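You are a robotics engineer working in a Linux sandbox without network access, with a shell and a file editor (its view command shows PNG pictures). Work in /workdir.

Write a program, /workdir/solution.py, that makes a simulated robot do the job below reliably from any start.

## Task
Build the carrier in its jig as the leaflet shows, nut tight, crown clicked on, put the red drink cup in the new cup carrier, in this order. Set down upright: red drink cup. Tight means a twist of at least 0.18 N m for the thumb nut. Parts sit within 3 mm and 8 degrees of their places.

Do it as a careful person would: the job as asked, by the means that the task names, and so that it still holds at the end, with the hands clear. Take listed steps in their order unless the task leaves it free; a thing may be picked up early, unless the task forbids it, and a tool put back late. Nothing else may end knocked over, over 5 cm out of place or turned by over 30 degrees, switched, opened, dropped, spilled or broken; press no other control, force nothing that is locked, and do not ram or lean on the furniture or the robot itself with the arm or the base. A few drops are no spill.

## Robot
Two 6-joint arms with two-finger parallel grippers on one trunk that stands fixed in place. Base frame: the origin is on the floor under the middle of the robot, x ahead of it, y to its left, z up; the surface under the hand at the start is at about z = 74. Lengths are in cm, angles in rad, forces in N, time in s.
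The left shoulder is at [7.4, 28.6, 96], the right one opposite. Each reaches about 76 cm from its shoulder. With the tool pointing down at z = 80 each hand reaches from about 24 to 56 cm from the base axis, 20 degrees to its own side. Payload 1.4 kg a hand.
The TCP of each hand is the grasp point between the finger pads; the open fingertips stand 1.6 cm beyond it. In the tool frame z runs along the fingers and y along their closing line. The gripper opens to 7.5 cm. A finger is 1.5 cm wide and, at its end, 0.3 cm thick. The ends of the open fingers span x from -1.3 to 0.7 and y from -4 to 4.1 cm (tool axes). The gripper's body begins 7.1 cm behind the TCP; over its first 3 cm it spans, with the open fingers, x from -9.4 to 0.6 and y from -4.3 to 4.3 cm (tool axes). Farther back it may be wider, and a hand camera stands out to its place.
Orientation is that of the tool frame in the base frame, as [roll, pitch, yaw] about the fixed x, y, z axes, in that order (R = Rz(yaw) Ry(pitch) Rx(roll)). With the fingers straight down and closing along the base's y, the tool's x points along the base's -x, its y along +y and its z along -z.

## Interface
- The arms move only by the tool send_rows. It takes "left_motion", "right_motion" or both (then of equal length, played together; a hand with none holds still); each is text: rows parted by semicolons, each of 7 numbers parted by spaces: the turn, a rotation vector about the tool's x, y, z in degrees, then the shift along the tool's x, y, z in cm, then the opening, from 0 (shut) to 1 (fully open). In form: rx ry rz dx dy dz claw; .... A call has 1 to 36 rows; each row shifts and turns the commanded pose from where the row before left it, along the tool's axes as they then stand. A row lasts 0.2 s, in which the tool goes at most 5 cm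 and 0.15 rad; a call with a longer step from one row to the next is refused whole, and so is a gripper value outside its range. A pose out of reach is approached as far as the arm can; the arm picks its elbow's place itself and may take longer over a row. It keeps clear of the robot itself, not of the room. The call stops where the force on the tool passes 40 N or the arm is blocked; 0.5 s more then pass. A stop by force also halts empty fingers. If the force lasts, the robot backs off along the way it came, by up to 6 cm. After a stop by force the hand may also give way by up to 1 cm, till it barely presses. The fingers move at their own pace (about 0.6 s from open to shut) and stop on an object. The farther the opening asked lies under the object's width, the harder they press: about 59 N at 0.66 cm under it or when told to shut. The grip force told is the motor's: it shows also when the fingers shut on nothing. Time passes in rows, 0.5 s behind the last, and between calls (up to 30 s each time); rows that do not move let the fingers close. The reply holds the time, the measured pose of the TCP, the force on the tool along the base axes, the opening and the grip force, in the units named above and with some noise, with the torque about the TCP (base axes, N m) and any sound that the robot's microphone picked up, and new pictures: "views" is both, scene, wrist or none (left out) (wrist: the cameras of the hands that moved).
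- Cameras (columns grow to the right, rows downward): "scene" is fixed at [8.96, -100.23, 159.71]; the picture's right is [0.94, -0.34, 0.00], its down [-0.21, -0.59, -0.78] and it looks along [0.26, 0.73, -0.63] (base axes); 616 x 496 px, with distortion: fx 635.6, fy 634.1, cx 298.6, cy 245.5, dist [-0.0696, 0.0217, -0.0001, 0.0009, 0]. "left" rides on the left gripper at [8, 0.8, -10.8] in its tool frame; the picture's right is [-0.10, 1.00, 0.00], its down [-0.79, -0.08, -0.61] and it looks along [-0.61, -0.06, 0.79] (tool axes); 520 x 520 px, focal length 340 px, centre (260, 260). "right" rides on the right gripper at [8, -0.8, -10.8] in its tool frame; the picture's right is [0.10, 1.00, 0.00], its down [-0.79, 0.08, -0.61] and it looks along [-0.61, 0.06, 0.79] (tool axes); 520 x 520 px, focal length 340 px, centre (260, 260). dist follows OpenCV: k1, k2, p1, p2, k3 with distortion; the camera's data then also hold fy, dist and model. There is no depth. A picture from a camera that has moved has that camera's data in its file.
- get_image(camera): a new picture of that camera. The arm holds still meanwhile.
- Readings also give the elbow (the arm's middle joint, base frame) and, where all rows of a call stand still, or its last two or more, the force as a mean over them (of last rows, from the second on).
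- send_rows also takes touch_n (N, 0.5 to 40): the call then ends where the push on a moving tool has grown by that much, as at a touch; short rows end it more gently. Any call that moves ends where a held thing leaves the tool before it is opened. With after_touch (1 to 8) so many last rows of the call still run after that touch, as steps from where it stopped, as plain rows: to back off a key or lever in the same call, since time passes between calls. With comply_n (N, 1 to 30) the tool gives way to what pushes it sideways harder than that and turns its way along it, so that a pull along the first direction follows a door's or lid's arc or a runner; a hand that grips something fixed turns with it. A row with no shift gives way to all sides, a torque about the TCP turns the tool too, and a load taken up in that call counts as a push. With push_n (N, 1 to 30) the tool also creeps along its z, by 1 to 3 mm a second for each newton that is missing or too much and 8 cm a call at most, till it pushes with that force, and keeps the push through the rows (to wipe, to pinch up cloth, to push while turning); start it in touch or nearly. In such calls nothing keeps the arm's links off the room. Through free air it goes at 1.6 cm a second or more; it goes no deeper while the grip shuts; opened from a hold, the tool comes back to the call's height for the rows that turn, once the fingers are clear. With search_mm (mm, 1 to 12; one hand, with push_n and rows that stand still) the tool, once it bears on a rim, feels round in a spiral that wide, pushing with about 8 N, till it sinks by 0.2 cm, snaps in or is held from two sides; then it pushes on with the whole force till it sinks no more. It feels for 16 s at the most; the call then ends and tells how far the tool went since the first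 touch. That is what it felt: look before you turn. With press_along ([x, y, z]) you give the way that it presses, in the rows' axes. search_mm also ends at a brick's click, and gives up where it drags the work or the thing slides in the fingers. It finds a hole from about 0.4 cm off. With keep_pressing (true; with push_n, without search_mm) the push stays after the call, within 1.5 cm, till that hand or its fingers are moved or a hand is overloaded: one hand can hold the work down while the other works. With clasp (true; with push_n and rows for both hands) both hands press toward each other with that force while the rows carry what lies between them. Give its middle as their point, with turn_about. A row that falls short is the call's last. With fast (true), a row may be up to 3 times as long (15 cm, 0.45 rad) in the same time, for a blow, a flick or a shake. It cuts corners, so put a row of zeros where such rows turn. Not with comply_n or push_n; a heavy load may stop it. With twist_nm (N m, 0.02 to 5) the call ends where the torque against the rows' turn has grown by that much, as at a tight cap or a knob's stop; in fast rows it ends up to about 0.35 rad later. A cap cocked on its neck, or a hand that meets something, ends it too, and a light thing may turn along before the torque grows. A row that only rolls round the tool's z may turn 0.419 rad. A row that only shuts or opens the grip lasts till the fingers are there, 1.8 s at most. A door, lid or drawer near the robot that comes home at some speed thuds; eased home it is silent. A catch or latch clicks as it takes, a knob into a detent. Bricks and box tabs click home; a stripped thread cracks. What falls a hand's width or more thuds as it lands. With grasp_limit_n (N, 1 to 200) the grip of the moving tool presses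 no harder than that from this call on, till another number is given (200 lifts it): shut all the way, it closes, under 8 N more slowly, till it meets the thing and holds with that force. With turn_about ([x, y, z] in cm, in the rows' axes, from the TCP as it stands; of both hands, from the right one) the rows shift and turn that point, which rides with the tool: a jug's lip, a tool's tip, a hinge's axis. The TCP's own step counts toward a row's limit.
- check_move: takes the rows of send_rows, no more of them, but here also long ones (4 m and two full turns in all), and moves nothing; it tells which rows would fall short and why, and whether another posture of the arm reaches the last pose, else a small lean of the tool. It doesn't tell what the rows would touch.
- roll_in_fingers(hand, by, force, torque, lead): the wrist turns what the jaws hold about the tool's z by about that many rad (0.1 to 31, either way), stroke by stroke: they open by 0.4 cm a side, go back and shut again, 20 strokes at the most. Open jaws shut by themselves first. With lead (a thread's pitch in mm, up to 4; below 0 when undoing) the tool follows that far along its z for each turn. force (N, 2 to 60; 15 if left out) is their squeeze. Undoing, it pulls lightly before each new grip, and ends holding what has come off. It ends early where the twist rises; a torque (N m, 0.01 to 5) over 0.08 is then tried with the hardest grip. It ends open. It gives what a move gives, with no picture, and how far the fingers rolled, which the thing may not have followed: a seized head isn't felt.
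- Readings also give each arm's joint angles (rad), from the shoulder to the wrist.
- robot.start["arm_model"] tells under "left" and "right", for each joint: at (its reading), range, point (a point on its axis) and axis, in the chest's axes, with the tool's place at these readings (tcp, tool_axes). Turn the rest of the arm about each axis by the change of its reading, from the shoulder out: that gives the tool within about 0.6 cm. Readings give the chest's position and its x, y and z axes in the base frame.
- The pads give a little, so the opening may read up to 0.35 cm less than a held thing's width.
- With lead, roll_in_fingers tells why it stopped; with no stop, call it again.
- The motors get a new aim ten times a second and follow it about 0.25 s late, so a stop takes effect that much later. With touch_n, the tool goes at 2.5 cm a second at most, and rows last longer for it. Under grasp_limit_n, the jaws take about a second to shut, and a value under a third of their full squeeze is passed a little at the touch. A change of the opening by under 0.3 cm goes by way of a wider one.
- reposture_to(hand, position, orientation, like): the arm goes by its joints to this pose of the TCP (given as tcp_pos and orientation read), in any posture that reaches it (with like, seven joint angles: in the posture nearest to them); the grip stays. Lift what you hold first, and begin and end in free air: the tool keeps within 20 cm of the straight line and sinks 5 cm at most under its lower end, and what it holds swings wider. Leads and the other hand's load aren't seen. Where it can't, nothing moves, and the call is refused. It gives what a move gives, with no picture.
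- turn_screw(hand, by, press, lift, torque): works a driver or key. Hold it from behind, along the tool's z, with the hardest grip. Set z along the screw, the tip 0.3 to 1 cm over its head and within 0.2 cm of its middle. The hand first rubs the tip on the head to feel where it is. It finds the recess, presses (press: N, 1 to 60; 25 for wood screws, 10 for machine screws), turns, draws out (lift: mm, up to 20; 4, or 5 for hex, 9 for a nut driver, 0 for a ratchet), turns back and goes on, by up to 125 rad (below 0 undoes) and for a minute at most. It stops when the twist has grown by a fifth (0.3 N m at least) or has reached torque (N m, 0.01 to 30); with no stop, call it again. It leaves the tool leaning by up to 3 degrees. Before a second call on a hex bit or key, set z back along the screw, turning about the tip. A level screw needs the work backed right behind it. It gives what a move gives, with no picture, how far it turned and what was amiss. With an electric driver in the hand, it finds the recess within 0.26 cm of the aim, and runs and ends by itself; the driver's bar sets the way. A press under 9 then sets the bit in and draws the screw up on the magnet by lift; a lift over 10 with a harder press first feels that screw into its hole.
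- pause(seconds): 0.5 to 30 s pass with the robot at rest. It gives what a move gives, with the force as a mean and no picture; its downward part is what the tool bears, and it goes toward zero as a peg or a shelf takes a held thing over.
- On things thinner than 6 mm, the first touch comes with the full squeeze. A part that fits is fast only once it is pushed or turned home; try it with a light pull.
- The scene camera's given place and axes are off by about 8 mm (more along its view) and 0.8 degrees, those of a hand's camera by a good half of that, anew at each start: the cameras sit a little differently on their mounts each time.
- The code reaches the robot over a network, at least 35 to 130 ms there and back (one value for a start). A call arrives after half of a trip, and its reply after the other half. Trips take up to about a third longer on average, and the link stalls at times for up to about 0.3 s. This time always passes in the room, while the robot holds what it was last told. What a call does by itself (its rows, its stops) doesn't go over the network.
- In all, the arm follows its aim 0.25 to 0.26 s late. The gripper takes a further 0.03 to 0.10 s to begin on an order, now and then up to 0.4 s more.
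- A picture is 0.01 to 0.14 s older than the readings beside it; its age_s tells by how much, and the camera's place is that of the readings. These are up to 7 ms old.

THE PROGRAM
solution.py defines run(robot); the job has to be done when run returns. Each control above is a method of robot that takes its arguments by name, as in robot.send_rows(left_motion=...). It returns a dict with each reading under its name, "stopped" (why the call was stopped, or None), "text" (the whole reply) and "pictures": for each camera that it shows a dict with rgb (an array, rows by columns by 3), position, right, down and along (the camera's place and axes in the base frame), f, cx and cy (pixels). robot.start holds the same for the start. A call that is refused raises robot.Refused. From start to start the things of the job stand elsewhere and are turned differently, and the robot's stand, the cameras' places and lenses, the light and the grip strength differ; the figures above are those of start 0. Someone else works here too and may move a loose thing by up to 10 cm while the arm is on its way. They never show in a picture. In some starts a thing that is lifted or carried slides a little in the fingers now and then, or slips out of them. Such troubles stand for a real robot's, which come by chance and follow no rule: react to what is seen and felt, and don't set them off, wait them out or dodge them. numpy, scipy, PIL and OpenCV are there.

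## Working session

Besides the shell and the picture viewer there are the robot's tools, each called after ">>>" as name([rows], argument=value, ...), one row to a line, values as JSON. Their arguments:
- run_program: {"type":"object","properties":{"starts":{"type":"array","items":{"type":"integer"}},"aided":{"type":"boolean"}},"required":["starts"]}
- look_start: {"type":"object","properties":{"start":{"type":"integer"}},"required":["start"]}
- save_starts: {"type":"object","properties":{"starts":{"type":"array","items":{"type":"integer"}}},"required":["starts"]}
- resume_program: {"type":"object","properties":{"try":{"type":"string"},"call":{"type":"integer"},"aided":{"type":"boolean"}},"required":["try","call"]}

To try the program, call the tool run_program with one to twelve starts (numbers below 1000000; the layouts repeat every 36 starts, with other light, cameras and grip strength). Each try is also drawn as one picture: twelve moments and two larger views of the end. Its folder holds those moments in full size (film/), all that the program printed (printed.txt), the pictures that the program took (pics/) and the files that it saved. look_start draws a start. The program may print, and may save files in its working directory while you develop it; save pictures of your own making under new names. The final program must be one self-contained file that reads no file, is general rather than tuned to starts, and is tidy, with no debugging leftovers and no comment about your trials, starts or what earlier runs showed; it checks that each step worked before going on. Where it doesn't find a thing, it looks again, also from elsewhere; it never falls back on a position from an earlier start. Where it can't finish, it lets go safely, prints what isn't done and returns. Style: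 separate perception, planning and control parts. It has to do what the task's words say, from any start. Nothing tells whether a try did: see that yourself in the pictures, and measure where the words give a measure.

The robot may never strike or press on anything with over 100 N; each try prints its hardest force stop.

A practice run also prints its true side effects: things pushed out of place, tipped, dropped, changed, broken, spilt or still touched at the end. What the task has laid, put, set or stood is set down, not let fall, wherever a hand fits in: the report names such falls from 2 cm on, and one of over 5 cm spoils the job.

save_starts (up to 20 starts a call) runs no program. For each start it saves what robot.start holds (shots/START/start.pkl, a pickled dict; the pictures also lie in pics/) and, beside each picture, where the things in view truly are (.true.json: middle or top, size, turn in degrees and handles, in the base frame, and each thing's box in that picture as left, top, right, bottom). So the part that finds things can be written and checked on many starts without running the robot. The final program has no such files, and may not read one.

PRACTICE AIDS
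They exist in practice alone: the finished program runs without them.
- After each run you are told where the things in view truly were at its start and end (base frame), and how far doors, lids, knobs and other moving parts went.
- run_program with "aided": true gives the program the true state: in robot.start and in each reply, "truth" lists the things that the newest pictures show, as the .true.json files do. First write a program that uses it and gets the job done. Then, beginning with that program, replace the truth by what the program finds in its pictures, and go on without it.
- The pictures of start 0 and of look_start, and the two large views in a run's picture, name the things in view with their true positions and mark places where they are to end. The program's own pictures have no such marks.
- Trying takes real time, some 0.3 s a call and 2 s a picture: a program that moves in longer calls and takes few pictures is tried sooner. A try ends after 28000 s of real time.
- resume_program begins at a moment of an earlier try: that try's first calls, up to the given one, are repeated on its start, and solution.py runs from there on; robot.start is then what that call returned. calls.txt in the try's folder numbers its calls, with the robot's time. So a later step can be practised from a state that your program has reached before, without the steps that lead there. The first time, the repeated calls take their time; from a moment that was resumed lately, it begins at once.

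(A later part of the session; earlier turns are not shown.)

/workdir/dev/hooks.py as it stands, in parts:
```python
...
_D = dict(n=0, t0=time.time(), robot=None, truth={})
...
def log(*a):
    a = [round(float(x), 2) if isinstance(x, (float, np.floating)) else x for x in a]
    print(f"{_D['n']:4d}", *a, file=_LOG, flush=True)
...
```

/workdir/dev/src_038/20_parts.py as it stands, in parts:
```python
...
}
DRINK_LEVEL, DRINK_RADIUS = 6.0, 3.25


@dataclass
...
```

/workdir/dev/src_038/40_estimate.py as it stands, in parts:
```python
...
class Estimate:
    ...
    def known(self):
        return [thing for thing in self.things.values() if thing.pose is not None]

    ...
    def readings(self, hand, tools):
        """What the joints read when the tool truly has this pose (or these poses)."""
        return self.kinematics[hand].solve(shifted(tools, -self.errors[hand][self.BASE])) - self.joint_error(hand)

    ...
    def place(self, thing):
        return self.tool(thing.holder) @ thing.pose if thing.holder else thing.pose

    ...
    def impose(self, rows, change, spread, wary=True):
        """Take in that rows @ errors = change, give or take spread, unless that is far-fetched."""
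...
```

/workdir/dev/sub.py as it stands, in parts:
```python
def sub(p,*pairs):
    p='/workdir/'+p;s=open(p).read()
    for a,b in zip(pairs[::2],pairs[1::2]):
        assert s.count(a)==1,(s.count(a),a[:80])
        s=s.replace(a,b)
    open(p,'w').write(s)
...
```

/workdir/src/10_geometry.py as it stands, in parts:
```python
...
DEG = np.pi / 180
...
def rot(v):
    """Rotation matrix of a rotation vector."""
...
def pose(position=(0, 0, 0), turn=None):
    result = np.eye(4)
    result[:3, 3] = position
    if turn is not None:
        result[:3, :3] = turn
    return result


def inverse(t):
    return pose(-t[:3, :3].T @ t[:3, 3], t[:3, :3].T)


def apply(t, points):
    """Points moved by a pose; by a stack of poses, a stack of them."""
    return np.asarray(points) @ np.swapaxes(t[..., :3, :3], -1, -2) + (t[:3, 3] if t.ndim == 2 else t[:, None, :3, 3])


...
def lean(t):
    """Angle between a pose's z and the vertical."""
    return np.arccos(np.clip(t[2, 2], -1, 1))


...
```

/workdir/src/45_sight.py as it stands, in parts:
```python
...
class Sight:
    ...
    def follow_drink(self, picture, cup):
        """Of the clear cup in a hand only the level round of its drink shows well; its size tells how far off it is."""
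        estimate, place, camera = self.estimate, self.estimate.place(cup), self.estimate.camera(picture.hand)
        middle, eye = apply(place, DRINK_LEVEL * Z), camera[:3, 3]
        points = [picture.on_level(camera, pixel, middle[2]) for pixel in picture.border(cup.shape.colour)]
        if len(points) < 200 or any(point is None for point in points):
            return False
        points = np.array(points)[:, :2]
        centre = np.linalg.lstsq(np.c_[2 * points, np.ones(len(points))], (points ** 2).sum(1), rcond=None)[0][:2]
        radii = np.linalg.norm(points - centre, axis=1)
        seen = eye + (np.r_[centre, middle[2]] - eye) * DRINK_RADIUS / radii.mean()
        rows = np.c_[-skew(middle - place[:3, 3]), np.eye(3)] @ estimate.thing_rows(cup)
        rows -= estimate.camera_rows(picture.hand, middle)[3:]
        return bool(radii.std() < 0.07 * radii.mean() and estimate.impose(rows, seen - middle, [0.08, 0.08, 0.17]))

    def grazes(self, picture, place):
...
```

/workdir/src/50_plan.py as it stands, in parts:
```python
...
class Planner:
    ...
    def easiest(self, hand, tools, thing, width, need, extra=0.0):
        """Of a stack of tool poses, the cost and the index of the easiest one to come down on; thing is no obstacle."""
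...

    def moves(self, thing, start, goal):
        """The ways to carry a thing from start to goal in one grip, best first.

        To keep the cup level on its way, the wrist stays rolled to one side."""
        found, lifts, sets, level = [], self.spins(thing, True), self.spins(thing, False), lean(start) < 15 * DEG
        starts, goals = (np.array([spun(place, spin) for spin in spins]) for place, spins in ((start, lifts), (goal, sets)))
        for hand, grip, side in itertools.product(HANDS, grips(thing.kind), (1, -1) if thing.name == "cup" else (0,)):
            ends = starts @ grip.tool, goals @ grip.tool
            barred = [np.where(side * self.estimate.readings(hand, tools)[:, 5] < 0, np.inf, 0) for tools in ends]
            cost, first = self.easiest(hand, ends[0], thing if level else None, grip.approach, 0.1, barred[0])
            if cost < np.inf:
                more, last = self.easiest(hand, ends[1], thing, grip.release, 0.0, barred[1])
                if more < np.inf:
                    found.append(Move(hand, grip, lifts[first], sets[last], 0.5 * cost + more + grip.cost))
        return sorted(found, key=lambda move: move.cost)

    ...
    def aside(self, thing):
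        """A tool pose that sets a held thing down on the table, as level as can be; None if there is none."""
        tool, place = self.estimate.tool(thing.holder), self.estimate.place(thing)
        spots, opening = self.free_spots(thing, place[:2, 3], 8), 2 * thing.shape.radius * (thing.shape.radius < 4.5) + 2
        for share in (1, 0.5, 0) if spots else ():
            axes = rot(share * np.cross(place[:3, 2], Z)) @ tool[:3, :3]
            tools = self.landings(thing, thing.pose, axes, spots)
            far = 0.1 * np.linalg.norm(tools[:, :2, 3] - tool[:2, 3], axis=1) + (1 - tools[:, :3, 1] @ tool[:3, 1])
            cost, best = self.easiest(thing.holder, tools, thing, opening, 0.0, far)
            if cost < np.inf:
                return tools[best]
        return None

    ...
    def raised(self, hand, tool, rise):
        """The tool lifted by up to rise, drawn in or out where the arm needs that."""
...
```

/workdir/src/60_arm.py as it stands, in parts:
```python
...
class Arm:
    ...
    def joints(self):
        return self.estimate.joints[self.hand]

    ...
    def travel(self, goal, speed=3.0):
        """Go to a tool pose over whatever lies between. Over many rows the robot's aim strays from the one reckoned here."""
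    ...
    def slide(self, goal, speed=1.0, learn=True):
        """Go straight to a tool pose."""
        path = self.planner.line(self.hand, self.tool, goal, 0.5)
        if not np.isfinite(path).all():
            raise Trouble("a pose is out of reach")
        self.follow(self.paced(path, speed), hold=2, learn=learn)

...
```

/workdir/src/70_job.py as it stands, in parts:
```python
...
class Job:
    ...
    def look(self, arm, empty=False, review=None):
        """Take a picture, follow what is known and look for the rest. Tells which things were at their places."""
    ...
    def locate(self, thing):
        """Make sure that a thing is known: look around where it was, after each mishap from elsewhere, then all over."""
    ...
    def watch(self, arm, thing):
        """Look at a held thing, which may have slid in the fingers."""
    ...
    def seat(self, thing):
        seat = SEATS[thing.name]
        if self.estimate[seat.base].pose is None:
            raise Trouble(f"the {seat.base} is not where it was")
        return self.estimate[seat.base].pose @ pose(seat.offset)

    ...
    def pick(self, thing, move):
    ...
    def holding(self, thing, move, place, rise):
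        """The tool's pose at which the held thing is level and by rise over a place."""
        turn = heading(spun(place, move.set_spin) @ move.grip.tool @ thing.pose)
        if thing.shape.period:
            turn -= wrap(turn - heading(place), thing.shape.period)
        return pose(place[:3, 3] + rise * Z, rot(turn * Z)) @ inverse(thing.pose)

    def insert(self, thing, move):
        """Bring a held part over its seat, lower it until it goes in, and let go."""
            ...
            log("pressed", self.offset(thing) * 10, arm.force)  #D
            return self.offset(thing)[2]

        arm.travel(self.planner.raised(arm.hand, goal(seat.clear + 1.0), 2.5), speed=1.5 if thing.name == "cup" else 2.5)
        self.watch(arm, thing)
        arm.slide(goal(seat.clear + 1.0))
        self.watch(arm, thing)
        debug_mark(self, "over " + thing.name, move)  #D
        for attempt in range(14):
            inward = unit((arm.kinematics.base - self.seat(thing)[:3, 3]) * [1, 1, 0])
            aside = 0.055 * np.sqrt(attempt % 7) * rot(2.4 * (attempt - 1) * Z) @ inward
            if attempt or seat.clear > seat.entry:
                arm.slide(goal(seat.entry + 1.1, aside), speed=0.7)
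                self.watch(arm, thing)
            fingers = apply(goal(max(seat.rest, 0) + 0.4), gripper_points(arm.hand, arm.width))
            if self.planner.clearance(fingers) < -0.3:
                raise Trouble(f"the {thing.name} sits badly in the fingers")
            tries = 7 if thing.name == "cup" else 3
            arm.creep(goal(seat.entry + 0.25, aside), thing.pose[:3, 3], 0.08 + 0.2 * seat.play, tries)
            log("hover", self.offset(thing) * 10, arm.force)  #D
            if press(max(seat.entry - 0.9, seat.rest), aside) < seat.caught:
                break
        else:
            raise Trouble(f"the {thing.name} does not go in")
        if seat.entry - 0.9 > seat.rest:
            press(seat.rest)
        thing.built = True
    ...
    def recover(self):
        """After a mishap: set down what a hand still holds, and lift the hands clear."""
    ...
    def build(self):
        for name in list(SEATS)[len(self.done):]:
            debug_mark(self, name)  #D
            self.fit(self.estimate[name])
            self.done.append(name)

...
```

```bash
cd /workdir; ls runs | tail -30; cat dev/t_drift.py; cat dev/mp.py; cat dev/build.py; sed -n 1,200p src/40_estimate.py
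```

```text
034_start57
034_start61
034_start66
034_start69
035_start32
035_start72
035_start73
035_start74
035_start76
035_start78
035_start81
035_start82
035_start83
035_start85
035_start86
035_start87
036_start86
037_start86
038_start124
038_start126
038_start127
038_start128
038_start130
038_start134
038_start135
038_start136
038_start137
038_start139
038_start142
038_start143
exec(open('/workdir/dev/lib.py').read())
import os,re,json
from multiprocessing import Pool
def raw(pic,camera,z):
    pts=np.array([pic.on_level(camera,p,z) for p in pic.border('drink')])[:,:2]
    c=np.linalg.lstsq(np.c_[2*pts,np.ones(len(pts))],(pts**2).sum(1),rcond=None)[0][:2]; r=np.linalg.norm(pts-c,axis=1); eye=camera[:3,3]
    return apply(inverse(camera),eye+(np.r_[c,z]-eye)*DRINK_RADIUS/r.mean()), r.std()/r.mean()
def one(run):
    ck=glob.glob(f'/workdir/runs/{run}/ck_*[0-9]_cup.pkl')
    if not ck: return ''
    n0=int(re.search(r'ck_(\d+)',ck[0])[1]); ref=None; out=''
    tl={int(l.split()[0]):re.search(r' t(\d+) est',l)[1] for l in open(f'/workdir/runs/{run}/log.txt') if 'cup true' in l}
    for n in looks(run):
        if n<=n0: continue
        t=pickle.load(open(f'/workdir/runs/{run}/ov/{n:04d}.pkl','rb'))['thing cup']
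        if not t['holder']: ref=None; continue
        E,S,pic,d=restore(run,n); cam=E.camera(pic.hand)
        m,s=raw(pic,cam,cam[2,3]-13)
        if ref is None: ref=m; w=pic.width; out+=f' || w{w}'
        else: e=(m-ref)*10; out+=f" [{e[1]:.0f} {e[2]:.0f} w{(pic.width-w)*10:.1f} s{s*100:.1f} t{tl.get(n)}]"
    return run+out
if __name__=='__main__':
    with Pool(4) as p:
        for o in p.imap(one,[os.path.basename(r) for r in sorted(glob.glob('/workdir/runs/03[45]_*'))]): print(o)
    ref=None
    for n in (726,728,731,732,734,736,748,750,756,764,782,804):
        f=f'/workdir/runs/038_start135/pics/{n}_right'; j=json.load(open(f+'.json')); j['rgb']=cv2.imread(f+'.png')[...,::-1]
        cam=pose(j['position'],np.array([j['right'],j['down'],j['along']]).T); m,s=raw(Picture(j,'right',6.5),cam,cam[2,3]-13)
        ref=m if ref is None else ref; print(n,(m-ref)*10,round(s*100,1),end='; ')
import sys,glob,cv2,numpy as np,os
run,a,b=sys.argv[1],int(sys.argv[2]),int(sys.argv[3]); size=int(sys.argv[4]) if len(sys.argv)>4 else 260; cols=1560//size
fs=sorted((int(os.path.basename(f).split('_')[0]),f) for f in glob.glob(f'/workdir/runs/{run}/pics/*.png'))
ims=[]
for n,f in fs:
    if a<=n<=b:
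        im=cv2.resize(cv2.imread(f),(size,size),interpolation=cv2.INTER_AREA); cv2.putText(im,str(n),(5,22),0,0.7,(0,255,255),2); ims.append(im)
while len(ims)%cols: ims.append(np.zeros_like(ims[0]))
cv2.imwrite('/workdir/dev/m1.png',np.vstack([np.hstack(ims[i:i+cols]) for i in range(0,len(ims),cols)]))
import glob,sys,json
src=''.join(open(f).read() for f in sorted(glob.glob('/workdir/src/[0-9]*.py')))
if 'final' in sys.argv:
    src=''.join(l for l in src.splitlines(True) if not l.rstrip().endswith('#D'))
else:
    src+=open('/workdir/dev/hooks.py').read()
    json.dump(dict(a.split('=') for a in sys.argv[1:] if '=' in a),open('/workdir/dev/cfg.json','w'))
compile(src,'solution.py','exec')
open('/workdir/solution.py','w').write(src)


# ======================================================================================
# Perception: one Kalman filter for the arms' errors and the places of all things
# ======================================================================================

@dataclass(eq=False)
class Thing:
    """pose is in the base frame, or in the tool frame while a hand holds the thing."""
    name: str
    shape: Shape
    slots: slice
    pose: np.ndarray = None
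    holder: str = None
    sightings: int = 0
    misses: int = 0
    built: bool = False
    fell: bool = False
    last: np.ndarray = None

    @property
    def kind(self):
        return self.name.rstrip(" 12")

    @property
    def latest(self):
        """Its pose or, if it is lost, the one it had."""
        return self.last if self.pose is None else self.pose

    @property
    def toppled(self):
        return bool(self.shape.waist) and lean(self.pose) > 25 * DEG


class Estimate:
    """The joints read a little wrong: by an offset, by their play, and by an error that wanders."""

    OFFSET, PLAY, WANDER, BASE, MOUNT = slice(0, 6), slice(6, 12), slice(12, 18), slice(18, 21), slice(21, 27)
    WANDER_SIZE = 0.13 * DEG
    ARM_SPREAD = np.r_[np.array([1.2, 1.5, 2, 2.5, 2.5, 2.5]) * DEG, [0.08 * DEG] * 6, [WANDER_SIZE] * 6,
                       1.2, 1.2, 0.8, [0.4 * DEG] * 3, 0.4, 0.3, 0.5]
    NAMES = ("jig", "sole", "shell", "ballast", "crown", "cup", "magnet 1", "magnet 2", "washer", "nut",
             "sole board", "crown board")

    def __init__(self, start):
        size = len(self.ARM_SPREAD)
        self.kinematics = {hand: Kinematics(start, hand) for hand in HANDS}
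        self.slots = {hand: np.arange(size) + i * size for i, hand in enumerate(HANDS)}
        self.errors = {hand: np.zeros(size) for hand in HANDS}
        self.joints = {hand: self.kinematics[hand].zero for hand in HANDS}
        self.side = {hand: np.zeros(6) for hand in HANDS}
        self.things = {}
        for i, name in enumerate(self.NAMES):
            first = 2 * size + 6 * i
            self.things[name] = Thing(name, SHAPES[name.rstrip(" 12")], slice(first, first + 6))
        self.covariance = np.diag(np.r_[self.ARM_SPREAD, self.ARM_SPREAD, np.ones(6 * len(self.NAMES))] ** 2)
        for hand in HANDS:
            self.errors[hand][self.PLAY] = -np.array([0.1, 0.05, 0.05, 0.05, 0.1, 0.1]) * DEG

    def __getitem__(self, name):
        return self.things[name]

    def known(self):
        return [thing for thing in self.things.values() if thing.pose is not None]

    def load(self, hand):
        return next((thing for thing in self.known() if thing.holder == hand), None)

    # ---- the arms

    def moved(self, hand, joints):
        travel = joints - self.joints[hand]
        self.joints[hand] = joints
        self.side[hand] = np.clip(self.side[hand] + travel / (0.12 * DEG), -1, 1)
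        kept = np.exp(-(abs(travel) + 0.3 * abs(travel).max()) / (8 * DEG) - 0.01)
        slots = self.slots[hand][self.WANDER]
        self.errors[hand][self.WANDER] *= kept
        self.covariance[slots] *= kept[:, None]
        self.covariance[:, slots] *= kept
        self.covariance[slots, slots] += (1 - kept ** 2) * self.WANDER_SIZE ** 2
        slots = self.slots[hand][self.OFFSET]
        self.covariance[slots, slots] += abs(travel).mean() * (0.1 * DEG) ** 2

    def joint_error(self, hand):
        errors = self.errors[hand]
        return errors[self.OFFSET] + errors[self.PLAY] * self.side[hand] + errors[self.WANDER]

    def tool(self, hand, joints=None):
        """Where the tool truly is at these readings (left out: the newest)."""
        joints = self.joints[hand] if joints is None else joints
        return shifted(self.kinematics[hand].forward(joints + self.joint_error(hand)), self.errors[hand][self.BASE])

    def readings(self, hand, tools):
        """What the joints read when the tool truly has this pose (or these poses)."""
        return self.kinematics[hand].solve(shifted(tools, -self.errors[hand][self.BASE])) - self.joint_error(hand)

    def mount(self, hand):
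        return nudged(camera_mount(hand), self.errors[hand][self.MOUNT])

    def camera(self, hand):
        return self.tool(hand) @ self.mount(hand)

    def place(self, thing):
        return self.tool(thing.holder) @ thing.pose if thing.holder else thing.pose

    # ---- how the filter's errors turn and shift a point

    def tool_rows(self, hand, point):
        rows, slots = np.zeros((6, len(self.covariance))), self.slots[hand]
        joints = self.kinematics[hand].jacobian(self.joints[hand] + self.joint_error(hand),
                                                point - self.errors[hand][self.BASE])
        rows[:, slots[self.OFFSET]] = rows[:, slots[self.WANDER]] = joints
        rows[:, slots[self.PLAY]] = joints * self.side[hand]
        rows[3:, slots[self.BASE]] = np.eye(3)
        return rows

    def camera_rows(self, hand, point):
        rows, turn = self.tool_rows(hand, point), self.tool(hand)[:3, :3]
        lever = skew(point - self.camera(hand)[:3, 3])
        rows[:, self.slots[hand][self.MOUNT]] = np.block([[turn, np.zeros((3, 3))], [-lever @ turn, turn]])
        return rows

    def thing_rows(self, thing):
        if thing.holder:
            rows = self.tool_rows(thing.holder, self.place(thing)[:3, 3])
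            rows[:, thing.slots] = np.kron(np.eye(2), self.tool(thing.holder)[:3, :3])
        else:
            rows = np.zeros((6, len(self.covariance)))
            rows[:, thing.slots] = np.eye(6)
        return rows

    def doubt(self, rows):
        return rows @ self.covariance @ rows.T

    # ---- updates

    def correct(self, change):
        self.covariance = (self.covariance + self.covariance.T) / 2
        for hand in HANDS:
            self.errors[hand] += change[self.slots[hand]]
        for thing in self.known():
            thing.pose = nudged(thing.pose, change[thing.slots])

    def absorb(self, rows, root, fit):
        gain = np.linalg.solve(root, rows @ self.covariance).T
        self.covariance -= gain @ (np.eye(6) - fit.spread) @ gain.T
        self.correct(gain @ fit.steps)

    def impose(self, rows, change, spread, wary=True):
        """Take in that rows @ errors = change, give or take spread, unless that is far-fetched."""
        total = self.doubt(rows) + np.diag(np.square(spread))
        if wary and change @ np.linalg.solve(total, change) > 16 + 2 * len(change):
            return False
        gain = np.linalg.solve(total, rows @ self.covariance).T
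        self.covariance -= gain @ total @ gain.T
        self.correct(gain @ change)
        return True

    def set(self, thing, place, spread):
        """Begin anew with a thing."""
        thing.pose, thing.holder, thing.sightings, thing.misses = place, None, 0, 0
        self.covariance[thing.slots] = self.covariance[:, thing.slots] = 0
        self.loosen(thing, spread)

    def forget(self, thing):
        thing.last, thing.fell = self.place(thing), thing.fell or thing.holder is not None
        thing.pose, thing.holder, thing.built = None, None, False

    def loosen(self, thing, spread):
        self.covariance[thing.slots, thing.slots] += np.diag(np.square(spread))

    def jostle(self, sideways, turn, tilt=0.0):
        """What is built may have shifted, turned and tilted in the jig, all as one."""
        ways = np.zeros((len(self.covariance), 6))
        for thing in self.known():
            if thing.built:
                ways[thing.slots] = np.eye(6)
                ways[thing.slots][3:, :3] = -skew((thing.pose - self["sole"].pose)[:3, 3])
        ways *= [tilt, tilt, turn, sideways, sideways, 5 * tilt]
        self.covariance += ways @ ways.T

    def relative_rows(self, thing, base):
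        lever = np.eye(6)
        lever[3:, :3] = -skew(self.place(thing)[:3, 3] - base.pose[:3, 3])
        return self.thing_rows(thing) - lever @ self.thing_rows(base)

    def hand_over(self, thing, holder):
        """From now on the thing rides with that hand, or with None stays where it is."""
        place, rows = self.place(thing), self.thing_rows(thing)
        if holder:
            tool = self.tool(holder)
            rows = np.kron(np.eye(2), tool[:3, :3].T) @ (rows - self.tool_rows(holder, place[:3, 3]))
            place = inverse(tool) @ place
        change = np.eye(len(self.covariance))
        change[thing.slots] = rows
        self.covariance = change @ self.covariance @ change.T
        thing.pose, thing.holder = place, holder
```

```bash
cd /workdir; python3 dev/mp.py 038_start135 715 790 260; sed -n 700,790p runs/038_start135/calls.txt | cut -c1-110 | head -100; cat dev/hooks.py
```

```text
700 1204.5 s send_rows
701 1206.1 s send_rows
702 1207.3 s send_rows
703 1208.5 s send_rows
704 1209.7 s send_rows
705 1211.7 s send_rows
706 1212.5 s send_rows
707 1215.0 s send_rows
708 1215.8 s send_rows
709 1217.4 s send_rows
710 1218.8 s send_rows
711 1220.0 s send_rows
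712 1221.2 s send_rows
713 1222.4 s send_rows
714 1223.7 s send_rows
715 1224.9 s send_rows
716 1226.1 s send_rows
717 1227.3 s send_rows
718 1228.7 s send_rows
719 1230.0 s send_rows
720 1231.2 s send_rows
721 1232.4 s send_rows
722 1233.6 s send_rows
723 1235.6 s send_rows
724 1236.4 s send_rows
725 1238.7 s send_rows
726 1239.5 s send_rows
727 1241.1 s send_rows
728 1242.3 s send_rows
729 1243.5 s send_rows
730 1244.7 s send_rows
731 1246.5 s send_rows
732 1247.3 s send_rows
733 1249.9 s send_rows
734 1250.7 s send_rows
735 1252.2 s send_rows
736 1253.4 s send_rows
737 1254.6 s send_rows
738 1255.8 s send_rows
739 1257.3 s send_rows
740 1258.5 s send_rows
741 1259.7 s send_rows
742 1260.9 s send_rows
743 1262.1 s send_rows
744 1264.3 s send_rows
745 1265.2 s send_rows
746 1267.8 s send_rows
747 1268.6 s send_rows
748 1270.4 s send_rows
749 1271.6 s send_rows
750 1272.8 s send_rows
751 1274.0 s send_rows
752 1276.0 s send_rows
753 1276.8 s send_rows
754 1279.1 s send_rows
755 1279.9 s send_rows
756 1281.5 s send_rows
757 1282.7 s send_rows
758 1283.9 s send_rows
759 1285.1 s send_rows
760 1287.1 s send_rows
761 1287.9 s send_rows
762 1290.3 s send_rows
763 1291.1 s send_rows
764 1292.7 s send_rows
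765 1293.9 s send_rows
766 1295.1 s send_rows
767 1296.3 s send_rows
768 1298.3 s send_rows
769 1299.1 s send_rows
770 1301.7 s send_rows
771 1302.5 s send_rows
772 1304.4 s send_rows
773 1305.8 s send_rows
774 1307.0 s send_rows
775 1308.2 s send_rows
776 1309.7 s send_rows
777 1310.9 s send_rows
778 1312.1 s send_rows
779 1313.3 s send_rows
780 1314.5 s send_rows
781 1316.6 s send_rows
782 1317.4 s send_rows
783 1319.9 s send_rows
784 1320.7 s send_rows
785 1322.4 s send_rows
786 1323.6 s send_rows
787 1324.8 s send_rows
788 1326.0 s send_rows
789 1328.1 s send_rows
790 1328.9 s send_rows


# ---------------- development hooks ----------------
import sys, os, json, pickle, time, traceback, copy
sys.path.insert(0, '/workdir/dev')
import ex
np.set_printoptions(precision=2, suppress=True, linewidth=200)
_D = dict(n=0, t0=time.time(), robot=None, truth={})
_cut = 0
_LOG = open('log.txt', 'w')
TN={'carrier jig':'jig','carrier sole':'sole','ballast weight':'ballast','sensor magnet':'magnet','carrier shell':'shell','washer':'washer','thumb nut':'nut','carrier crown':'crown','red drink cup':'cup','crown parts board':'crown board','sole parts board':'sole board'}
def log(*a):
    a = [round(float(x), 2) if isinstance(x, (float, np.floating)) else x for x in a]
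    print(f"{_D['n']:4d}", *a, file=_LOG, flush=True)
class _Rec(ex.Rec):
    def save(s, n, k, r):
        if n != 'start': _D['n'] += 1
        ex.Rec.save(s, n, k, r)
        snd = {a: b for a, b in r.items() if 'sound' in a or 'hear' in a}
        if snd: log('SOUND', snd)
def _overlay(S, pic):
    E = S.estimate; im = pic.rgb[..., ::-1].copy()
    for t in E.known():
        e = S.edges(pic, t, E.place(t))
        if len(e.points) < 1: continue
        o, c = e.measure(2.0)
        for u, ok in zip(e.pixels, (abs(o) < 1.1) & (c > .3)):
            cv2.circle(im, tuple(np.round(u * 4).astype(int)), 3, (255, 0, 255) if ok else (255, 255, 0), -1, cv2.LINE_AA, 2)
    return im
def debug_look(job, picture, seen):
    os.makedirs('ov', exist_ok=True)
    cv2.imwrite(f"ov/{_D['n']:04d}.jpg", _overlay(job.sight, picture)[:420])
    E = job.estimate; out = ''
    tr = _D['robot'].last.get('truth') or []
    if isinstance(tr, dict): tr = [x for v in tr.values() for x in (v if isinstance(v, list) else [v])]
    for x in tr:
        if x['name'] == 'carrier jig': _D['jig'] = np.array(x['centre']) * [1, 1, 0] + [0, 0, 74]
    f = _D.get('focus')
    if f and f in E.things and E[f].pose is not None and 'jig' in _D and E['jig'].pose is not None:
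        t = E[f]; P = E.place(t); m = apply(P, [.8 if f == 'sole' else 0, 0, t.shape.height / 2]) - E['jig'].pose[:3, 3]
        c = [x for x in tr if TN.get(x['name']) == f.rstrip(' 12')]
        if c:
            x = min(c, key=lambda x: np.linalg.norm(m + _D['jig'] - x['centre']))
            out = f"| {f} true {np.array(x['centre']) - _D['jig']} y{x['yaw'] + 90} t{x['tilt']} est {m} y{(heading(P) - heading(E['jig'].pose)) / DEG:.1f} t{lean(P) / DEG:.1f}"
    log('  look', picture.hand[0], ' '.join(('' if v else '-') + t.name.replace(' ', '')[:3] + t.name[-1] * (' ' in t.name) for t, v in seen.items() if v is not None and t.pose is not None), out)
    if os.path.exists('/workdir/dev/SAVE'): pickle.dump(_state(job), open(f"ov/{_D['n']:04d}.pkl", 'wb'))
def _plain(v):
    if isinstance(v, dict): return all(_plain(k) and _plain(x) for k, x in v.items())
    if isinstance(v, (list, tuple, set)): return all(map(_plain, v))
    return v is None or isinstance(v, (np.ndarray, np.generic, float, int, str, bool))
def _objs(job):
    return dict(job=job, est=job.estimate, sight=job.sight, plan=job.planner, **{'arm ' + h: a for h, a in job.arms.items()}, **{'thing ' + n: t for n, t in job.estimate.things.items()})
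def _state(job):
    return {k: {a: copy.deepcopy(v) for a, v in vars(o).items() if _plain(v) and a != 'reply'} for k, o in _objs(job).items()}
def debug_mark(job, name, move=None):
    log('=====', name, f"clock {_D['robot'].last['clock']:.0f} real {time.time() - _D['t0']:.0f}")
    if name in job.estimate.things: _D['focus'] = name
    if name in ('tighten', 'click'): _D['focus'] = dict(tighten='nut', click='crown')[name]
    m = move and dict(vars(move), grip=dict(vars(move.grip)))
    pickle.dump(dict(state=_state(job), n=_D['n'], start=_D['start'], name=name, move=m, focus=_D.get('focus'), jig=_D.get('jig')), open(f"ck_{_D['n']:04d}_{name.replace(' ', '_')}.pkl", 'wb'))
    stop = _D['cfg'].get('stop')
    if stop and name == stop: raise SystemExit
_run = run
def run(robot):
    cfg = _D['cfg'] = json.load(open('/workdir/dev/cfg.json'))
    robot = _D['robot'] = _Rec(robot)
    try:
        if 'arm_model' in robot.start and robot.start['clock'] < 0.01:
            _D['start'] = {k: v for k, v in robot.start.items() if k != 'pictures'}
            if cfg.get('script'): exec(open(cfg['script']).read(), dict(globals(), job=Job(robot), robot=robot))
            else: _run(robot)
        else:
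            ck = pickle.load(open(cfg['ck'], 'rb')); _D['n'] = ck['n']; open('n0', 'w').write(str(ck['n'])); _D['focus'] = ck['focus']
            if ck['jig'] is not None: _D['jig'] = ck['jig']
            robot.start = _D['start'] = ck['start']; job = Job(robot)
            for k, o in _objs(job).items(): vars(o).update(ck['state'][k])
            for a in job.arms.values(): a.reply = robot.last
            move = ck['move'] and Move(**dict(ck['move'], grip=Grip(**ck['move']['grip'])))
            if cfg.get('script'): exec(open(cfg['script']).read(), dict(globals(), job=job, move=move, robot=robot))
            else: job.build()
    except SystemExit: pass
    except Exception as e:
        log(traceback.format_exc()); print('EXC', repr(e)[:200])
    log('END', f"clock {robot.last['clock']:.0f} real {time.time() - _D['t0']:.0f}")
```

View /workdir/dev/m1.png

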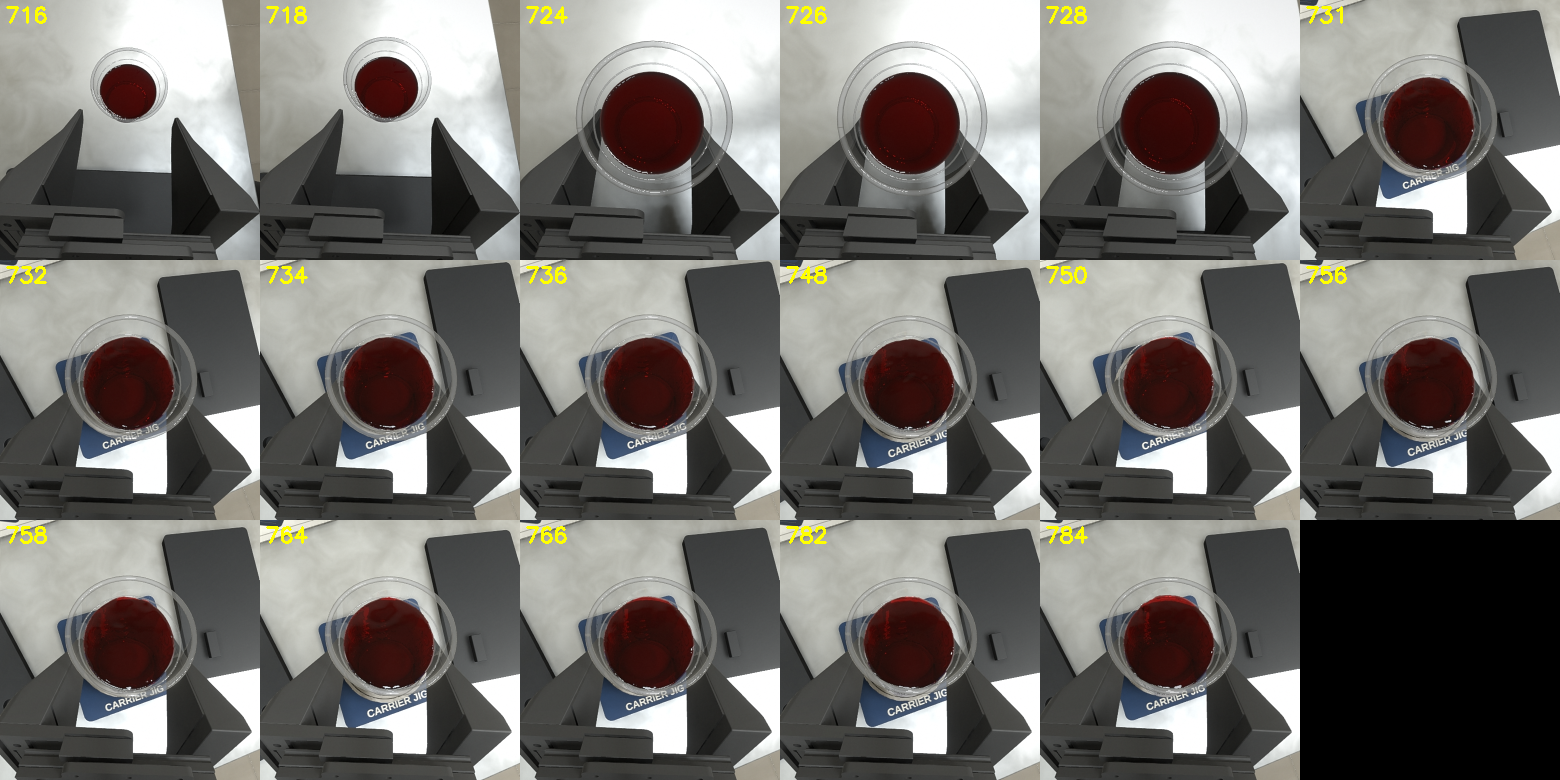

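```bash
cd /workdir; for r in runs/03[3-5]_*; do printf "%s " $(basename $r); awk '/===== cup/{f=1} f&&/pressed/{n++} f&&/relay/{r++} f&&/TROUBLE/{t++} END{print "pressed",n+0,"relay",r+0,"trouble",t+0}' $r/log.txt; done; timeout 400 python3 dev/t_drift.py 2>&1 | cut -c1-330
```

```text
033_start23 pressed 1 relay 2 trouble 1
033_start28 pressed 1 relay 0 trouble 0
033_start34 pressed 1 relay 0 trouble 0
034_start24 pressed 1 relay 0 trouble 0
034_start32 pressed 0 relay 0 trouble 0
034_start39 pressed 1 relay 0 trouble 0
034_start43 pressed 1 relay 0 trouble 0
034_start44 pressed 1 relay 1 trouble 0
034_start48 pressed 1 relay 0 trouble 0
034_start5 pressed 1 relay 0 trouble 0
034_start53 pressed 1 relay 0 trouble 0
034_start57 pressed 1 relay 0 trouble 0
034_start61 pressed 1 relay 0 trouble 0
034_start66 pressed 1 relay 1 trouble 2
034_start69 pressed 1 relay 1 trouble 0
035_start32 pressed 1 relay 0 trouble 0
035_start72 pressed 1 relay 0 trouble 0
035_start73 pressed 1 relay 0 trouble 0
035_start74 pressed 1 relay 0 trouble 0
035_start76 pressed 1 relay 0 trouble 0
035_start78 pressed 1 relay 0 trouble 0
035_start81 pressed 1 relay 0 trouble 0
035_start82 pressed 1 relay 0 trouble 0
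035_start83 pressed 1 relay 0 trouble 0
035_start85 pressed 1 relay 0 trouble 0
035_start86 pressed 1 relay 0 trouble 0
035_start87 pressed 1 relay 0 trouble 0
034_start24 || w6.46 [-0 0 w0.0 s1.3 t2] [0 0 w0.0 s1.2 t3] [0 0 w0.0 s0.8 t1] [0 1 w0.0 s0.9 t2] [0 0 w0.0 s0.9 t1]

034_start39 || w6.5 [0 -0 w0.0 s0.9 t1] [0 0 w0.0 s0.8 t3] [0 1 w0.0 s1.5 t2] [0 1 w0.0 s1.5 t2] [-0 1 w0.0 s1.6 t1]
034_start43 || w6.46 [0 0 w0.0 s1.3 t0] [0 0 w0.0 s1.4 t3] [0 0 w0.0 s1.0 t1] [0 0 w0.0 s1.1 t1] [0 0 w0.0 s1.0 t1]
034_start44 || w6.59 [0 -0 w0.0 s1.5 t1] [0 -1 w0.0 s0.9 t2] || w6.53 [0 0 w0.0 s1.8 t3] [0 0 w0.0 s1.3 t3] [0 0 w0.0 s1.4 t1] [0 0 w0.0 s1.5 t1] [0 0 w0.0 s1.6 t1]
034_start48 || w6.54 [0 -0 w0.0 s1.2 t0] [0 0 w0.0 s1.2 t2] [0 0 w0.0 s0.8 t2] [0 0 w0.0 s0.8 t2] [0 0 w0.0 s0.9 t0]
034_start5 || w6.5 [-0 -0 w0.0 s1.2 t1] [0 -0 w0.0 s1.3 t2] [0 0 w0.0 s0.9 t1] [0 0 w0.0 s0.9 t2] [0 0 w0.0 s0.8 t0]
034_start53 || w6.51 [0 0 w0.0 s1.4 t1] [0 -0 w0.0 s1.4 t2] [0 0 w0.0 s1.0 t2] [0 0 w0.0 s1.0 t1] [0 0 w0.0 s1.0 t0]
034_start57 || w6.49 [0 -0 w0.0 s1.3 t1] [0 0 w0.0 s1.3 t2] [0 1 w0.0 s1.6 t1] [0 1 w0.0 s1.7 t1] [-0 1 w0.0 s1.6 t1]
034_start61 || w6.45 [0 -0 w0.0 s1.6 t0] [-0 0 w0.0 s1.9 t3] [-0 0 w0.0 s1.7 t2] [-0 0 w0.0 s1.7 t2] [-0 0 w0.0 s1.8 t1]
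034_start66 || w6.34 [-0 0 w0.0 s1.6 t1] [-0 -0 w0.0 s1.4 t3] || w6.56 [0 0 w0.0 s1.8 t3] [1 -1 w-0.2 s1.3 t3] [1 -1 w-0.2 s1.4 t3] [1 -1 w-0.2 s1.4 t3] [1 -1 w-0.2 s1.5 t3]
034_start69 || w6.49 [-0 -0 w0.0 s1.3 t1] [0 -0 w0.0 s1.1 t3] || w6.49 [0 0 w-0.3 s1.3 t2] [0 0 w-0.3 s1.2 t2] [0 1 w-0.3 s1.0 t1] [0 1 w-0.3 s1.0 t1] [0 0 w-0.3 s1.2 t1]
035_start32 || w6.55 [-0 0 w0.0 s1.3 t1] [-0 0 w0.0 s1.3 t2] [0 0 w0.0 s1.0 t1] [0 0 w0.0 s1.1 t2] [0 0 w0.0 s1.2 t0]
035_start72 || w6.55 [0 -0 w0.0 s1.4 t1] [0 -0 w0.0 s1.6 t2] [0 0 w0.0 s1.5 t1] [0 -0 w0.0 s1.5 t1] [0 -0 w0.0 s1.5 t0]
035_start73 || w6.51 [-0 1 w-0.7 s1.4 t0] [0 1 w-0.7 s1.4 t2] [0 2 w-0.7 s1.1 t1] [0 1 w-0.7 s1.2 t1] [0 1 w-0.7 s1.2 t0]
035_start74 || w6.44 [-0 0 w0.0 s1.4 t0] [0 0 w0.0 s1.6 t3] [-0 0 w0.0 s1.6 t3] [-0 1 w0.0 s1.8 t2] [-0 1 w0.0 s1.8 t1]
035_start76 || w6.59 [0 0 w0.0 s1.5 t0] [0 -0 w0.0 s1.4 t2] [0 0 w0.0 s1.0 t1] [0 0 w0.0 s0.9 t1] [0 0 w0.0 s0.9 t0]
035_start78 || w6.56 [0 0 w0.0 s1.4 t1] [-0 6 w1.2 s1.3 t4] [-0 6 w1.2 s0.9 t2] [-0 6 w1.2 s0.9 t2] [-0 6 w1.4 s1.0 t1]
035_start81 || w6.5 [-0 0 w0.0 s1.4 t3] [0 -0 w0.0 s1.2 t1] [0 0 w0.0 s1.0 t0] [0 0 w0.0 s1.0 t1] [0 0 w0.0 s1.0 t1]
035_start82 || w6.43 [0 -0 w0.0 s1.5 t0] [0 -0 w0.0 s1.6 t1] [0 -0 w0.0 s1.5 t1] [0 -0 w0.0 s1.5 t1] [0 -0 w0.0 s1.3 t0]
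035_start83 || w6.41 [0 0 w0.0 s1.7 t0] [-0 -0 w0.0 s2.0 t3] [-0 0 w0.0 s2.1 t3] [-0 0 w0.0 s2.1 t3] [-0 0 w0.0 s2.1 t2]
035_start85 || w6.58 [-0 0 w-0.2 s1.2 t2] [-2 2 w-1.4 s1.7 t6] [-2 2 w-1.4 s1.6 t4] [-2 2 w-1.4 s1.6 t4] [-2 2 w-1.4 s1.9 t2]
035_start86 || w6.55 [-0 0 w0.0 s1.6 t3] [0 0 w0.0 s1.4 t3] [0 0 w0.0 s1.1 t2] [0 0 w0.0 s1.1 t1] [0 0 w0.0 s1.1 t1]
035_start87 || w6.48 [-0 0 w0.0 s1.2 t3] [-3 0 w-0.9 s1.0 t10] [-3 -1 w-0.9 s1.0 t10] [-3 0 w-0.9 s1.0 t10] [-3 -0 w-0.9 s0.8 t9]
726 [0. 0. 0.] 1.3; 728 [-0.06  0.09 -0.03] 1.4; 731 [-1.17  0.18 10.07] 1.1; 732 [-1.16  0.06  9.69] 1.2; 734 [-1.19  0.16  9.95] 1.1; 736 [-1.18  0.16 10.31] 1.3; 748 [-1.03  0.05 11.4 ] 1.2; 750 [-1.23 -0.12 10.43] 1.4; 756 [-1.02 -0.08 10.71] 1.1; 764 [-1.13 -0.38 10.97] 1.6; 782 [-1.03 -0.86 10.37] 2.0; 804 [-0.96 -1.5   9.
```

```bash
cd /workdir; cat dev/sub.py; cat > /tmp/e1.py <<'EOF'
import sys; sys.path.insert(0,'/workdir/dev')
from sub import sub
sub('/workdir/src/20_parts.py', '''DRINK_LEVEL, DRINK_RADIUS = 6.0, 3.25
''', '''DRINK_LEVEL, DRINK_RADIUS = 6.0, 3.25
DRINK_SLIDE = (0.26, 0.26, 0.65)  # how far the drink may shift before the hand's camera, along its axes
''')
sub('/workdir/src/40_estimate.py', '''    """pose is in the base frame, or in the tool frame while a hand holds the thing."""
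''', '''    """pose is in the base frame, or in the tool frame while a hand holds the thing.

    as_taken is where that hand's camera saw it at first."""
''', '''    last: np.ndarray = None

    @property
    def kind''', '''    last: np.ndarray = None
    as_taken: np.ndarray = None

    @property
    def kind''', '''        thing.pose, thing.holder = place, holder''', '''        thing.pose, thing.holder, thing.as_taken = place, holder, None''')
sub('/workdir/src/45_sight.py', '''        """Of the clear cup in a hand only the level round of its drink shows well; its size tells how far off it is."""
''', '''        """Of the clear cup in a hand only the level round of its drink shows well; its size tells how far off it is.

        The cup's tilt does not show in that, so one that has slid in the fingers no longer counts as known."""
''', '''        return bool(radii.std() < 0.07 * radii.mean() and estimate.impose(rows, seen - middle, [0.08, 0.08, 0.17]))
''', '''        if radii.std() > 0.07 * radii.mean() or not estimate.impose(rows, seen - middle, [0.08, 0.08, 0.17]):
            return False
        local = apply(inverse(camera), seen)
        cup.as_taken = local if cup.as_taken is None else cup.as_taken
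        log("    drink", (local - cup.as_taken) * 10)  #D
        return bool((abs(local - cup.as_taken) < DRINK_SLIDE).all())
''')
sub('/workdir/src/50_plan.py', '''    def moves(self, thing, start, goal):
        """The ways to carry a thing from start to goal in one grip, best first.

        To keep the cup level on its way, the wrist stays rolled to one side."""
''', '''    def barred(self, hand, tools, side):
        """Costs that keep the wrist rolled to one side (0: either), as it must be for the cup to stay level on its way."""
        return np.where(side * self.estimate.readings(hand, tools)[:, 5] < 0, np.inf, 0)

    def moves(self, thing, start, goal):
        """The ways to carry a thing from start to goal in one grip, best first."""
''', '''            barred = [np.where(side * self.estimate.readings(hand, tools)[:, 5] < 0, np.inf, 0) for tools in ends]
''', '''            barred = [self.barred(hand, tools, side) for tools in ends]
''', '''        for share in (1, 0.5, 0) if spots else ():
''', '''        side = np.sign(self.estimate.joints[thing.holder][5]) * (thing.name == "cup")
        for share in (1, 0.5, 0) if spots else ():
''', '''            cost, best = self.easiest(thing.holder, tools, thing, opening, 0.0, far)
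''', '''            cost, best = self.easiest(thing.holder, tools, thing, opening, 0.0, far + self.barred(thing.holder, tools, side))
''')
sub('/workdir/src/70_job.py', '''        for attempt in range(14):
''', '''        attempts, tries = (2, 7) if thing.name == "cup" else (14, 3)
        for attempt in range(attempts):
''', '''            tries = 7 if thing.name == "cup" else 3
''', '')
EOF
python3 /tmp/e1.py; awk 'length>125 && !/#D$/ {print FILENAME": "FNR": "length}' src/*.py; cat runs/036_start86/n0 runs/037_start86/n0; echo; ls runs/035_start86/ck*; tail -5 runs/037_start86/log.txt
```

```text
def sub(p,*pairs):
    p='/workdir/'+p;s=open(p).read()
    for a,b in zip(pairs[::2],pairs[1::2]):
        assert s.count(a)==1,(s.count(a),a[:80])
        s=s.replace(a,b)
    open(p,'w').write(s)
def cut(p,a,b,new):
    p='/workdir/'+p;s=open(p).read()
    assert s.count(a)==1,(s.count(a),a)
    i=s.index(a);j=s.index(b,i+1) if b else len(s)
    open(p,'w').write(s[:i]+new+s[j:])
672672
runs/035_start86/ck_0020_sole.pkl
runs/035_start86/ck_0041_over_sole.pkl
runs/035_start86/ck_0058_ballast.pkl
runs/035_start86/ck_0079_over_ballast.pkl
runs/035_start86/ck_0103_magnet_1.pkl
runs/035_start86/ck_0142_over_magnet_1.pkl
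runs/035_start86/ck_0159_magnet_2.pkl
runs/035_start86/ck_0179_over_magnet_2.pkl
runs/035_start86/ck_0201_shell.pkl
runs/035_start86/ck_0223_over_shell.pkl
runs/035_start86/ck_0237_washer.pkl
runs/035_start86/ck_0263_over_washer.pkl
runs/035_start86/ck_0285_nut.pkl
runs/035_start86/ck_0306_over_nut.pkl
runs/035_start86/ck_0328_tighten.pkl
runs/035_start86/ck_0593_crown.pkl
runs/035_start86/ck_0622_over_crown.pkl
runs/035_start86/ck_0641_click.pkl
runs/035_start86/ck_0650_cup.pkl
runs/035_start86/ck_0672_over_cup.pkl
 696   look r jig she cro cup crod | cup true [ 0.1  0.2 11. ] y11.0 t0 est [ 0.14  0.12 11.03] y52.7 t1.9
 696 back 0.45 tip [-1.78  0.6   3.96] w 7.44 aim-j [ 0.46 -2.25  1.01  0.9   1.15  1.13] side -0.06
 698   look r jig she cro cup crod | cup true [ 0.1  0.2 11. ] y11.0 t0 est [ 0.09  0.18 11.02] y52.6 t0.5
 698 back 1 tip [-5.58  1.39  5.11] w 7.44 aim-j [ 0.41 -2.68  0.88  0.24  0.91  0.63] side -0.53
 698 END clock 1212 real 45
Traceback (most recent call last):
  File "/tmp/e1.py", line 3, in <module>
    sub('/workdir/src/20_parts.py', '''DRINK_LEVEL, DRINK_RADIUS = 6.0, 3.25
    ~~~^^^^^^^^^^^^^^^^^^^^^^^^^^^^^^^^^^^^^^^^^^^^^^^^^^^^^^^^^^^^^^^^^^^^^
    ''', '''DRINK_LEVEL, DRINK_RADIUS = 6.0, 3.25
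    ^^^^^^^^^^^^^^^^^^^^^^^^^^^^^^^^^^^^^^^^^^^^^
    DRINK_SLIDE = (0.26, 0.26, 0.65)  # how far the drink may shift before the hand's camera, along its axes
    ^^^^^^^^^^^^^^^^^^^^^^^^^^^^^^^^^^^^^^^^^^^^^^^^^^^^^^^^^^^^^^^^^^^^^^^^^^^^^^^^^^^^^^^^^^^^^^^^^^^^^^^^
    ''')
    ^^^^
  File "/workdir/dev/sub.py", line 2, in sub
    p='/workdir/'+p;s=open(p).read()
                      ~~~~^^^
FileNotFoundError: [Errno 2] No such file or directory: '/workdir//workdir/src/20_parts.py'
```

```bash
cd /workdir; sed -i "s#'/workdir/src/#'src/#" /tmp/e1.py; python3 /tmp/e1.py; awk 'length>125 && !/#D$/ {print FILENAME": "FNR": "length}' src/*.py
cat > dev/s_tilt.py <<'EOF'
# cup in hand over the carrier: make the hand hold it tilted, then go on as after a slide
import os
E = job.estimate; cup = E['cup']; arm = job.arms[cup.holder]
_D['focus'] = 'cup'
job.watch(arm, cup)
for angle in eval(_D['cfg'].get('tilts', '[17]')):
    if not cup.holder:
        job.locate(cup)
        goal = job.seat(cup); mv = job.planner.moves(cup, cup.pose, goal)[0]
        log('again', mv.hand, mv.cost)
        job.pick(cup, mv); arm = job.arms[mv.hand]; move = mv
        arm.travel(job.planner.raised(arm.hand, job.holding(cup, mv, goal, 2.0), 2.5), speed=1.5)
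        job.watch(arm, cup)
    else:
        arm.slide(job.planner.raised(arm.hand, arm.tool, 2.5), speed=0.8)
    pad = np.array([0, 0, 1.0])
    cup.pose = pose(pad, rot(angle * DEG * Y)) @ pose(-pad) @ cup.pose
    log('FAKE TILT', angle, lean(E.place(cup)) / DEG)
    try:
        arm.slide(job.holding(cup, move, job.seat(cup), 4.0), speed=0.6)
    except Trouble as t:
        log('T', t)
    job.look(arm)
    job.recover()
    log('RECOVERED')
job.build()
EOF
python3 dev/build.py ck=/workdir/runs/035_start86/ck_0672_over_cup.pkl script=/workdir/dev/s_tilt.py 'tilts=[14,-14]'; cat dev/cfg.json; ls dev/SAVE
```

```text
{"ck": "/workdir/runs/035_start86/ck_0672_over_cup.pkl", "script": "/workdir/dev/s_tilt.py", "tilts": "[14,-14]"}dev/SAVE
```

>>> resume_program(try="035_start86", call=672, aided=true)

```text
start 86: the program ran to its end; ended at 1317 s after 73 calls; force stops 0; side effects: cc cup broken; spilled 166 ml or g; cc cup was dropped, not set down; something was spilt; picture: runs/039_start86/film.png
truly, at the start (base frame, cm): carrier jig middle [49.5, 5.0, 74.8], turned -90.0 degrees; carrier sole middle [53.3, 34.7, 77.7], turned -96.0 degrees; ballast weight middle [41.0, 35.5, 75.7], turned -96.0 degrees; sensor magnet middle [40.5, 25.5, 75.4], turned -96.0 degrees; sensor magnet middle [31.7, 30.4, 75.0], turned 33.0 degrees; carrier shell middle [52.3, 20.9, 77.2], turned -96.0 degrees; washer middle [46.1, -13.7, 76.2], turned -100.0 degrees; thumb nut middle [32.4, 5.9, 74.8], turned 15.0 degrees; carrier crown middle [57.5, -19.2, 77.0], turned 170.0 degrees; red drink cup middle [62.5, -38.4, 78.1], turned -132.0 degrees; new cup carrier top [57.5, -19.2, 77.8], turned 170.0 degrees; sole parts board middle [47.8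, 28.2, 74.6], turned -96.0 degrees
truly, at the end (base frame, cm): carrier jig middle [49.5, 5.0, 74.8], turned -90.0 degrees; carrier sole middle [50.3, 5.1, 77.7], turned -92.0 degrees; carrier shell middle [49.4, 5.1, 77.6], turned -130.0 degrees; carrier crown middle [49.4, 5.1, 80.0], turned -149.0 degrees; new cup carrier top [49.4, 5.1, 80.8], turned -149.0 degrees; crown parts board middle [52.4, -18.3, 75.0], turned -100.0 degrees; sole parts board middle [47.8, 28.2, 74.6], turned -96.0 degrees
EXC Trouble('the cup is nowhere to be seen')
```

```bash
cd /workdir; cut -c1-220 runs/039_start86/log.txt | head -80; python3 dev/mp.py 039_start86 0 9999 260
```

```text
 673     drink [0. 0. 0.]
 673   look r she cup crod | cup true [-0.3  0.1 11.9] y11.0 t2 est [-0.24  0.05 12.  ] y52.8 t1.7
 674 FAKE TILT 14 12.25
 676   look r -cup crod | cup true [-0.2  0.3 14.9] y11.0 t14 est [-0.32  0.29 14.89] y53.3 t0.1
 679   look r -cup crod | cup true [-0.2  0.3 17.7] y11.0 t14 est [-0.31  0.25 17.63] y53.3 t0.6
 680     drink [-0.34 -0.56 -2.44]
 680   look r cup crod | cup true [-0.2  0.3 17.7] y11.0 t14 est [ 0.23  0.14 17.73] y52.9 t1.2
 680    route 5.9 4.0 12
 682     drink [ 0.18 -0.29 -2.71]
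 682   look r jig cup | cup true [-14.6  -1.1   8.3] y-10.0 t13 est [-14.49  -1.79   8.41] y32.9 t1.5
 698   look r jig she cro crod 
 698 RECOVERED
 699    route 15.7 1.5 0
 701   look r -jig -she cro -sold 
 701    route 16.6 2.5 10
 703   look r jig she cro 
 703    route 16.7 2.5 10
 704    route 16.8 2.5 10
 706   look l jig she cro sold crod 
 706    route 16.3 2.5 10
 708   look l jig she cro crod 
 708    route 16.2 2.5 10
 710   look l jig she cro crod 
 710    route 6.5 2.5 10
 712   look l jig she cro crod 
 712    route 5.8 2.5 10
 714   look l jig she cro sold crod 
 714    route 18.4 2.5 10
 716   look l jig she cro sold crod 
 716    route 18.7 2.5 10
 718   look l jig cro sold 
 718    route 18.3 2.5 10
 720   look l jig sold 
 720    route 17.3 2.5 10
 722   look l sold 
 722    route 17.3 2.5 10
 724   look l she cro 
 724    route 17.3 2.5 10
 726   look l sold 
 726    route 17.7 2.5 10
 728   look l sold 
 728    route 17.7 2.5 10
 729    route 18.3 2.5 10
 731   look r -jig -she -cro sold crod 
 731    route 18.3 2.5 10
 732 SOUND {'heard': 'crack'}
 733   look r she cro crod 
 733    route 18.3 2.5 10
 734 SOUND {'heard': 'thud, thud, thud'}
 735   look r jig crod 
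 735    route 18.3 2.5 10
 737   look r jig she crod 
 737    route 17.4 2.5 10
 739   look r crod 
 739    route 17.3 2.5 10
 741   look r jig she cro sold crod 
 741    route 17.5 2.5 10
 743   look r crod 
 743    route 17.6 2.5 10
 745   look r crod 
 745 Traceback (most recent call last):
  File "solution.py", line 2480, in run
    if cfg.get('script'): exec(open(cfg['script']).read(), dict(globals(), job=job, move=move, robot=robot))
                          ~~~~^^^^^^^^^^^^^^^^^^^^^^^^^^^^^^^^^^^^^^^^^^^^^^^^^^^^^^^^^^^^^^^^^^^^^^^^^^^^^^
  File "<string>", line 8, in <module>
  File "solution.py", line 2012, in locate
    raise Trouble(f"the {thing.name} is nowhere to be seen")
<run_path>.Trouble: the cup is nowhere to be seen

 745 END clock 1317 real 772
```

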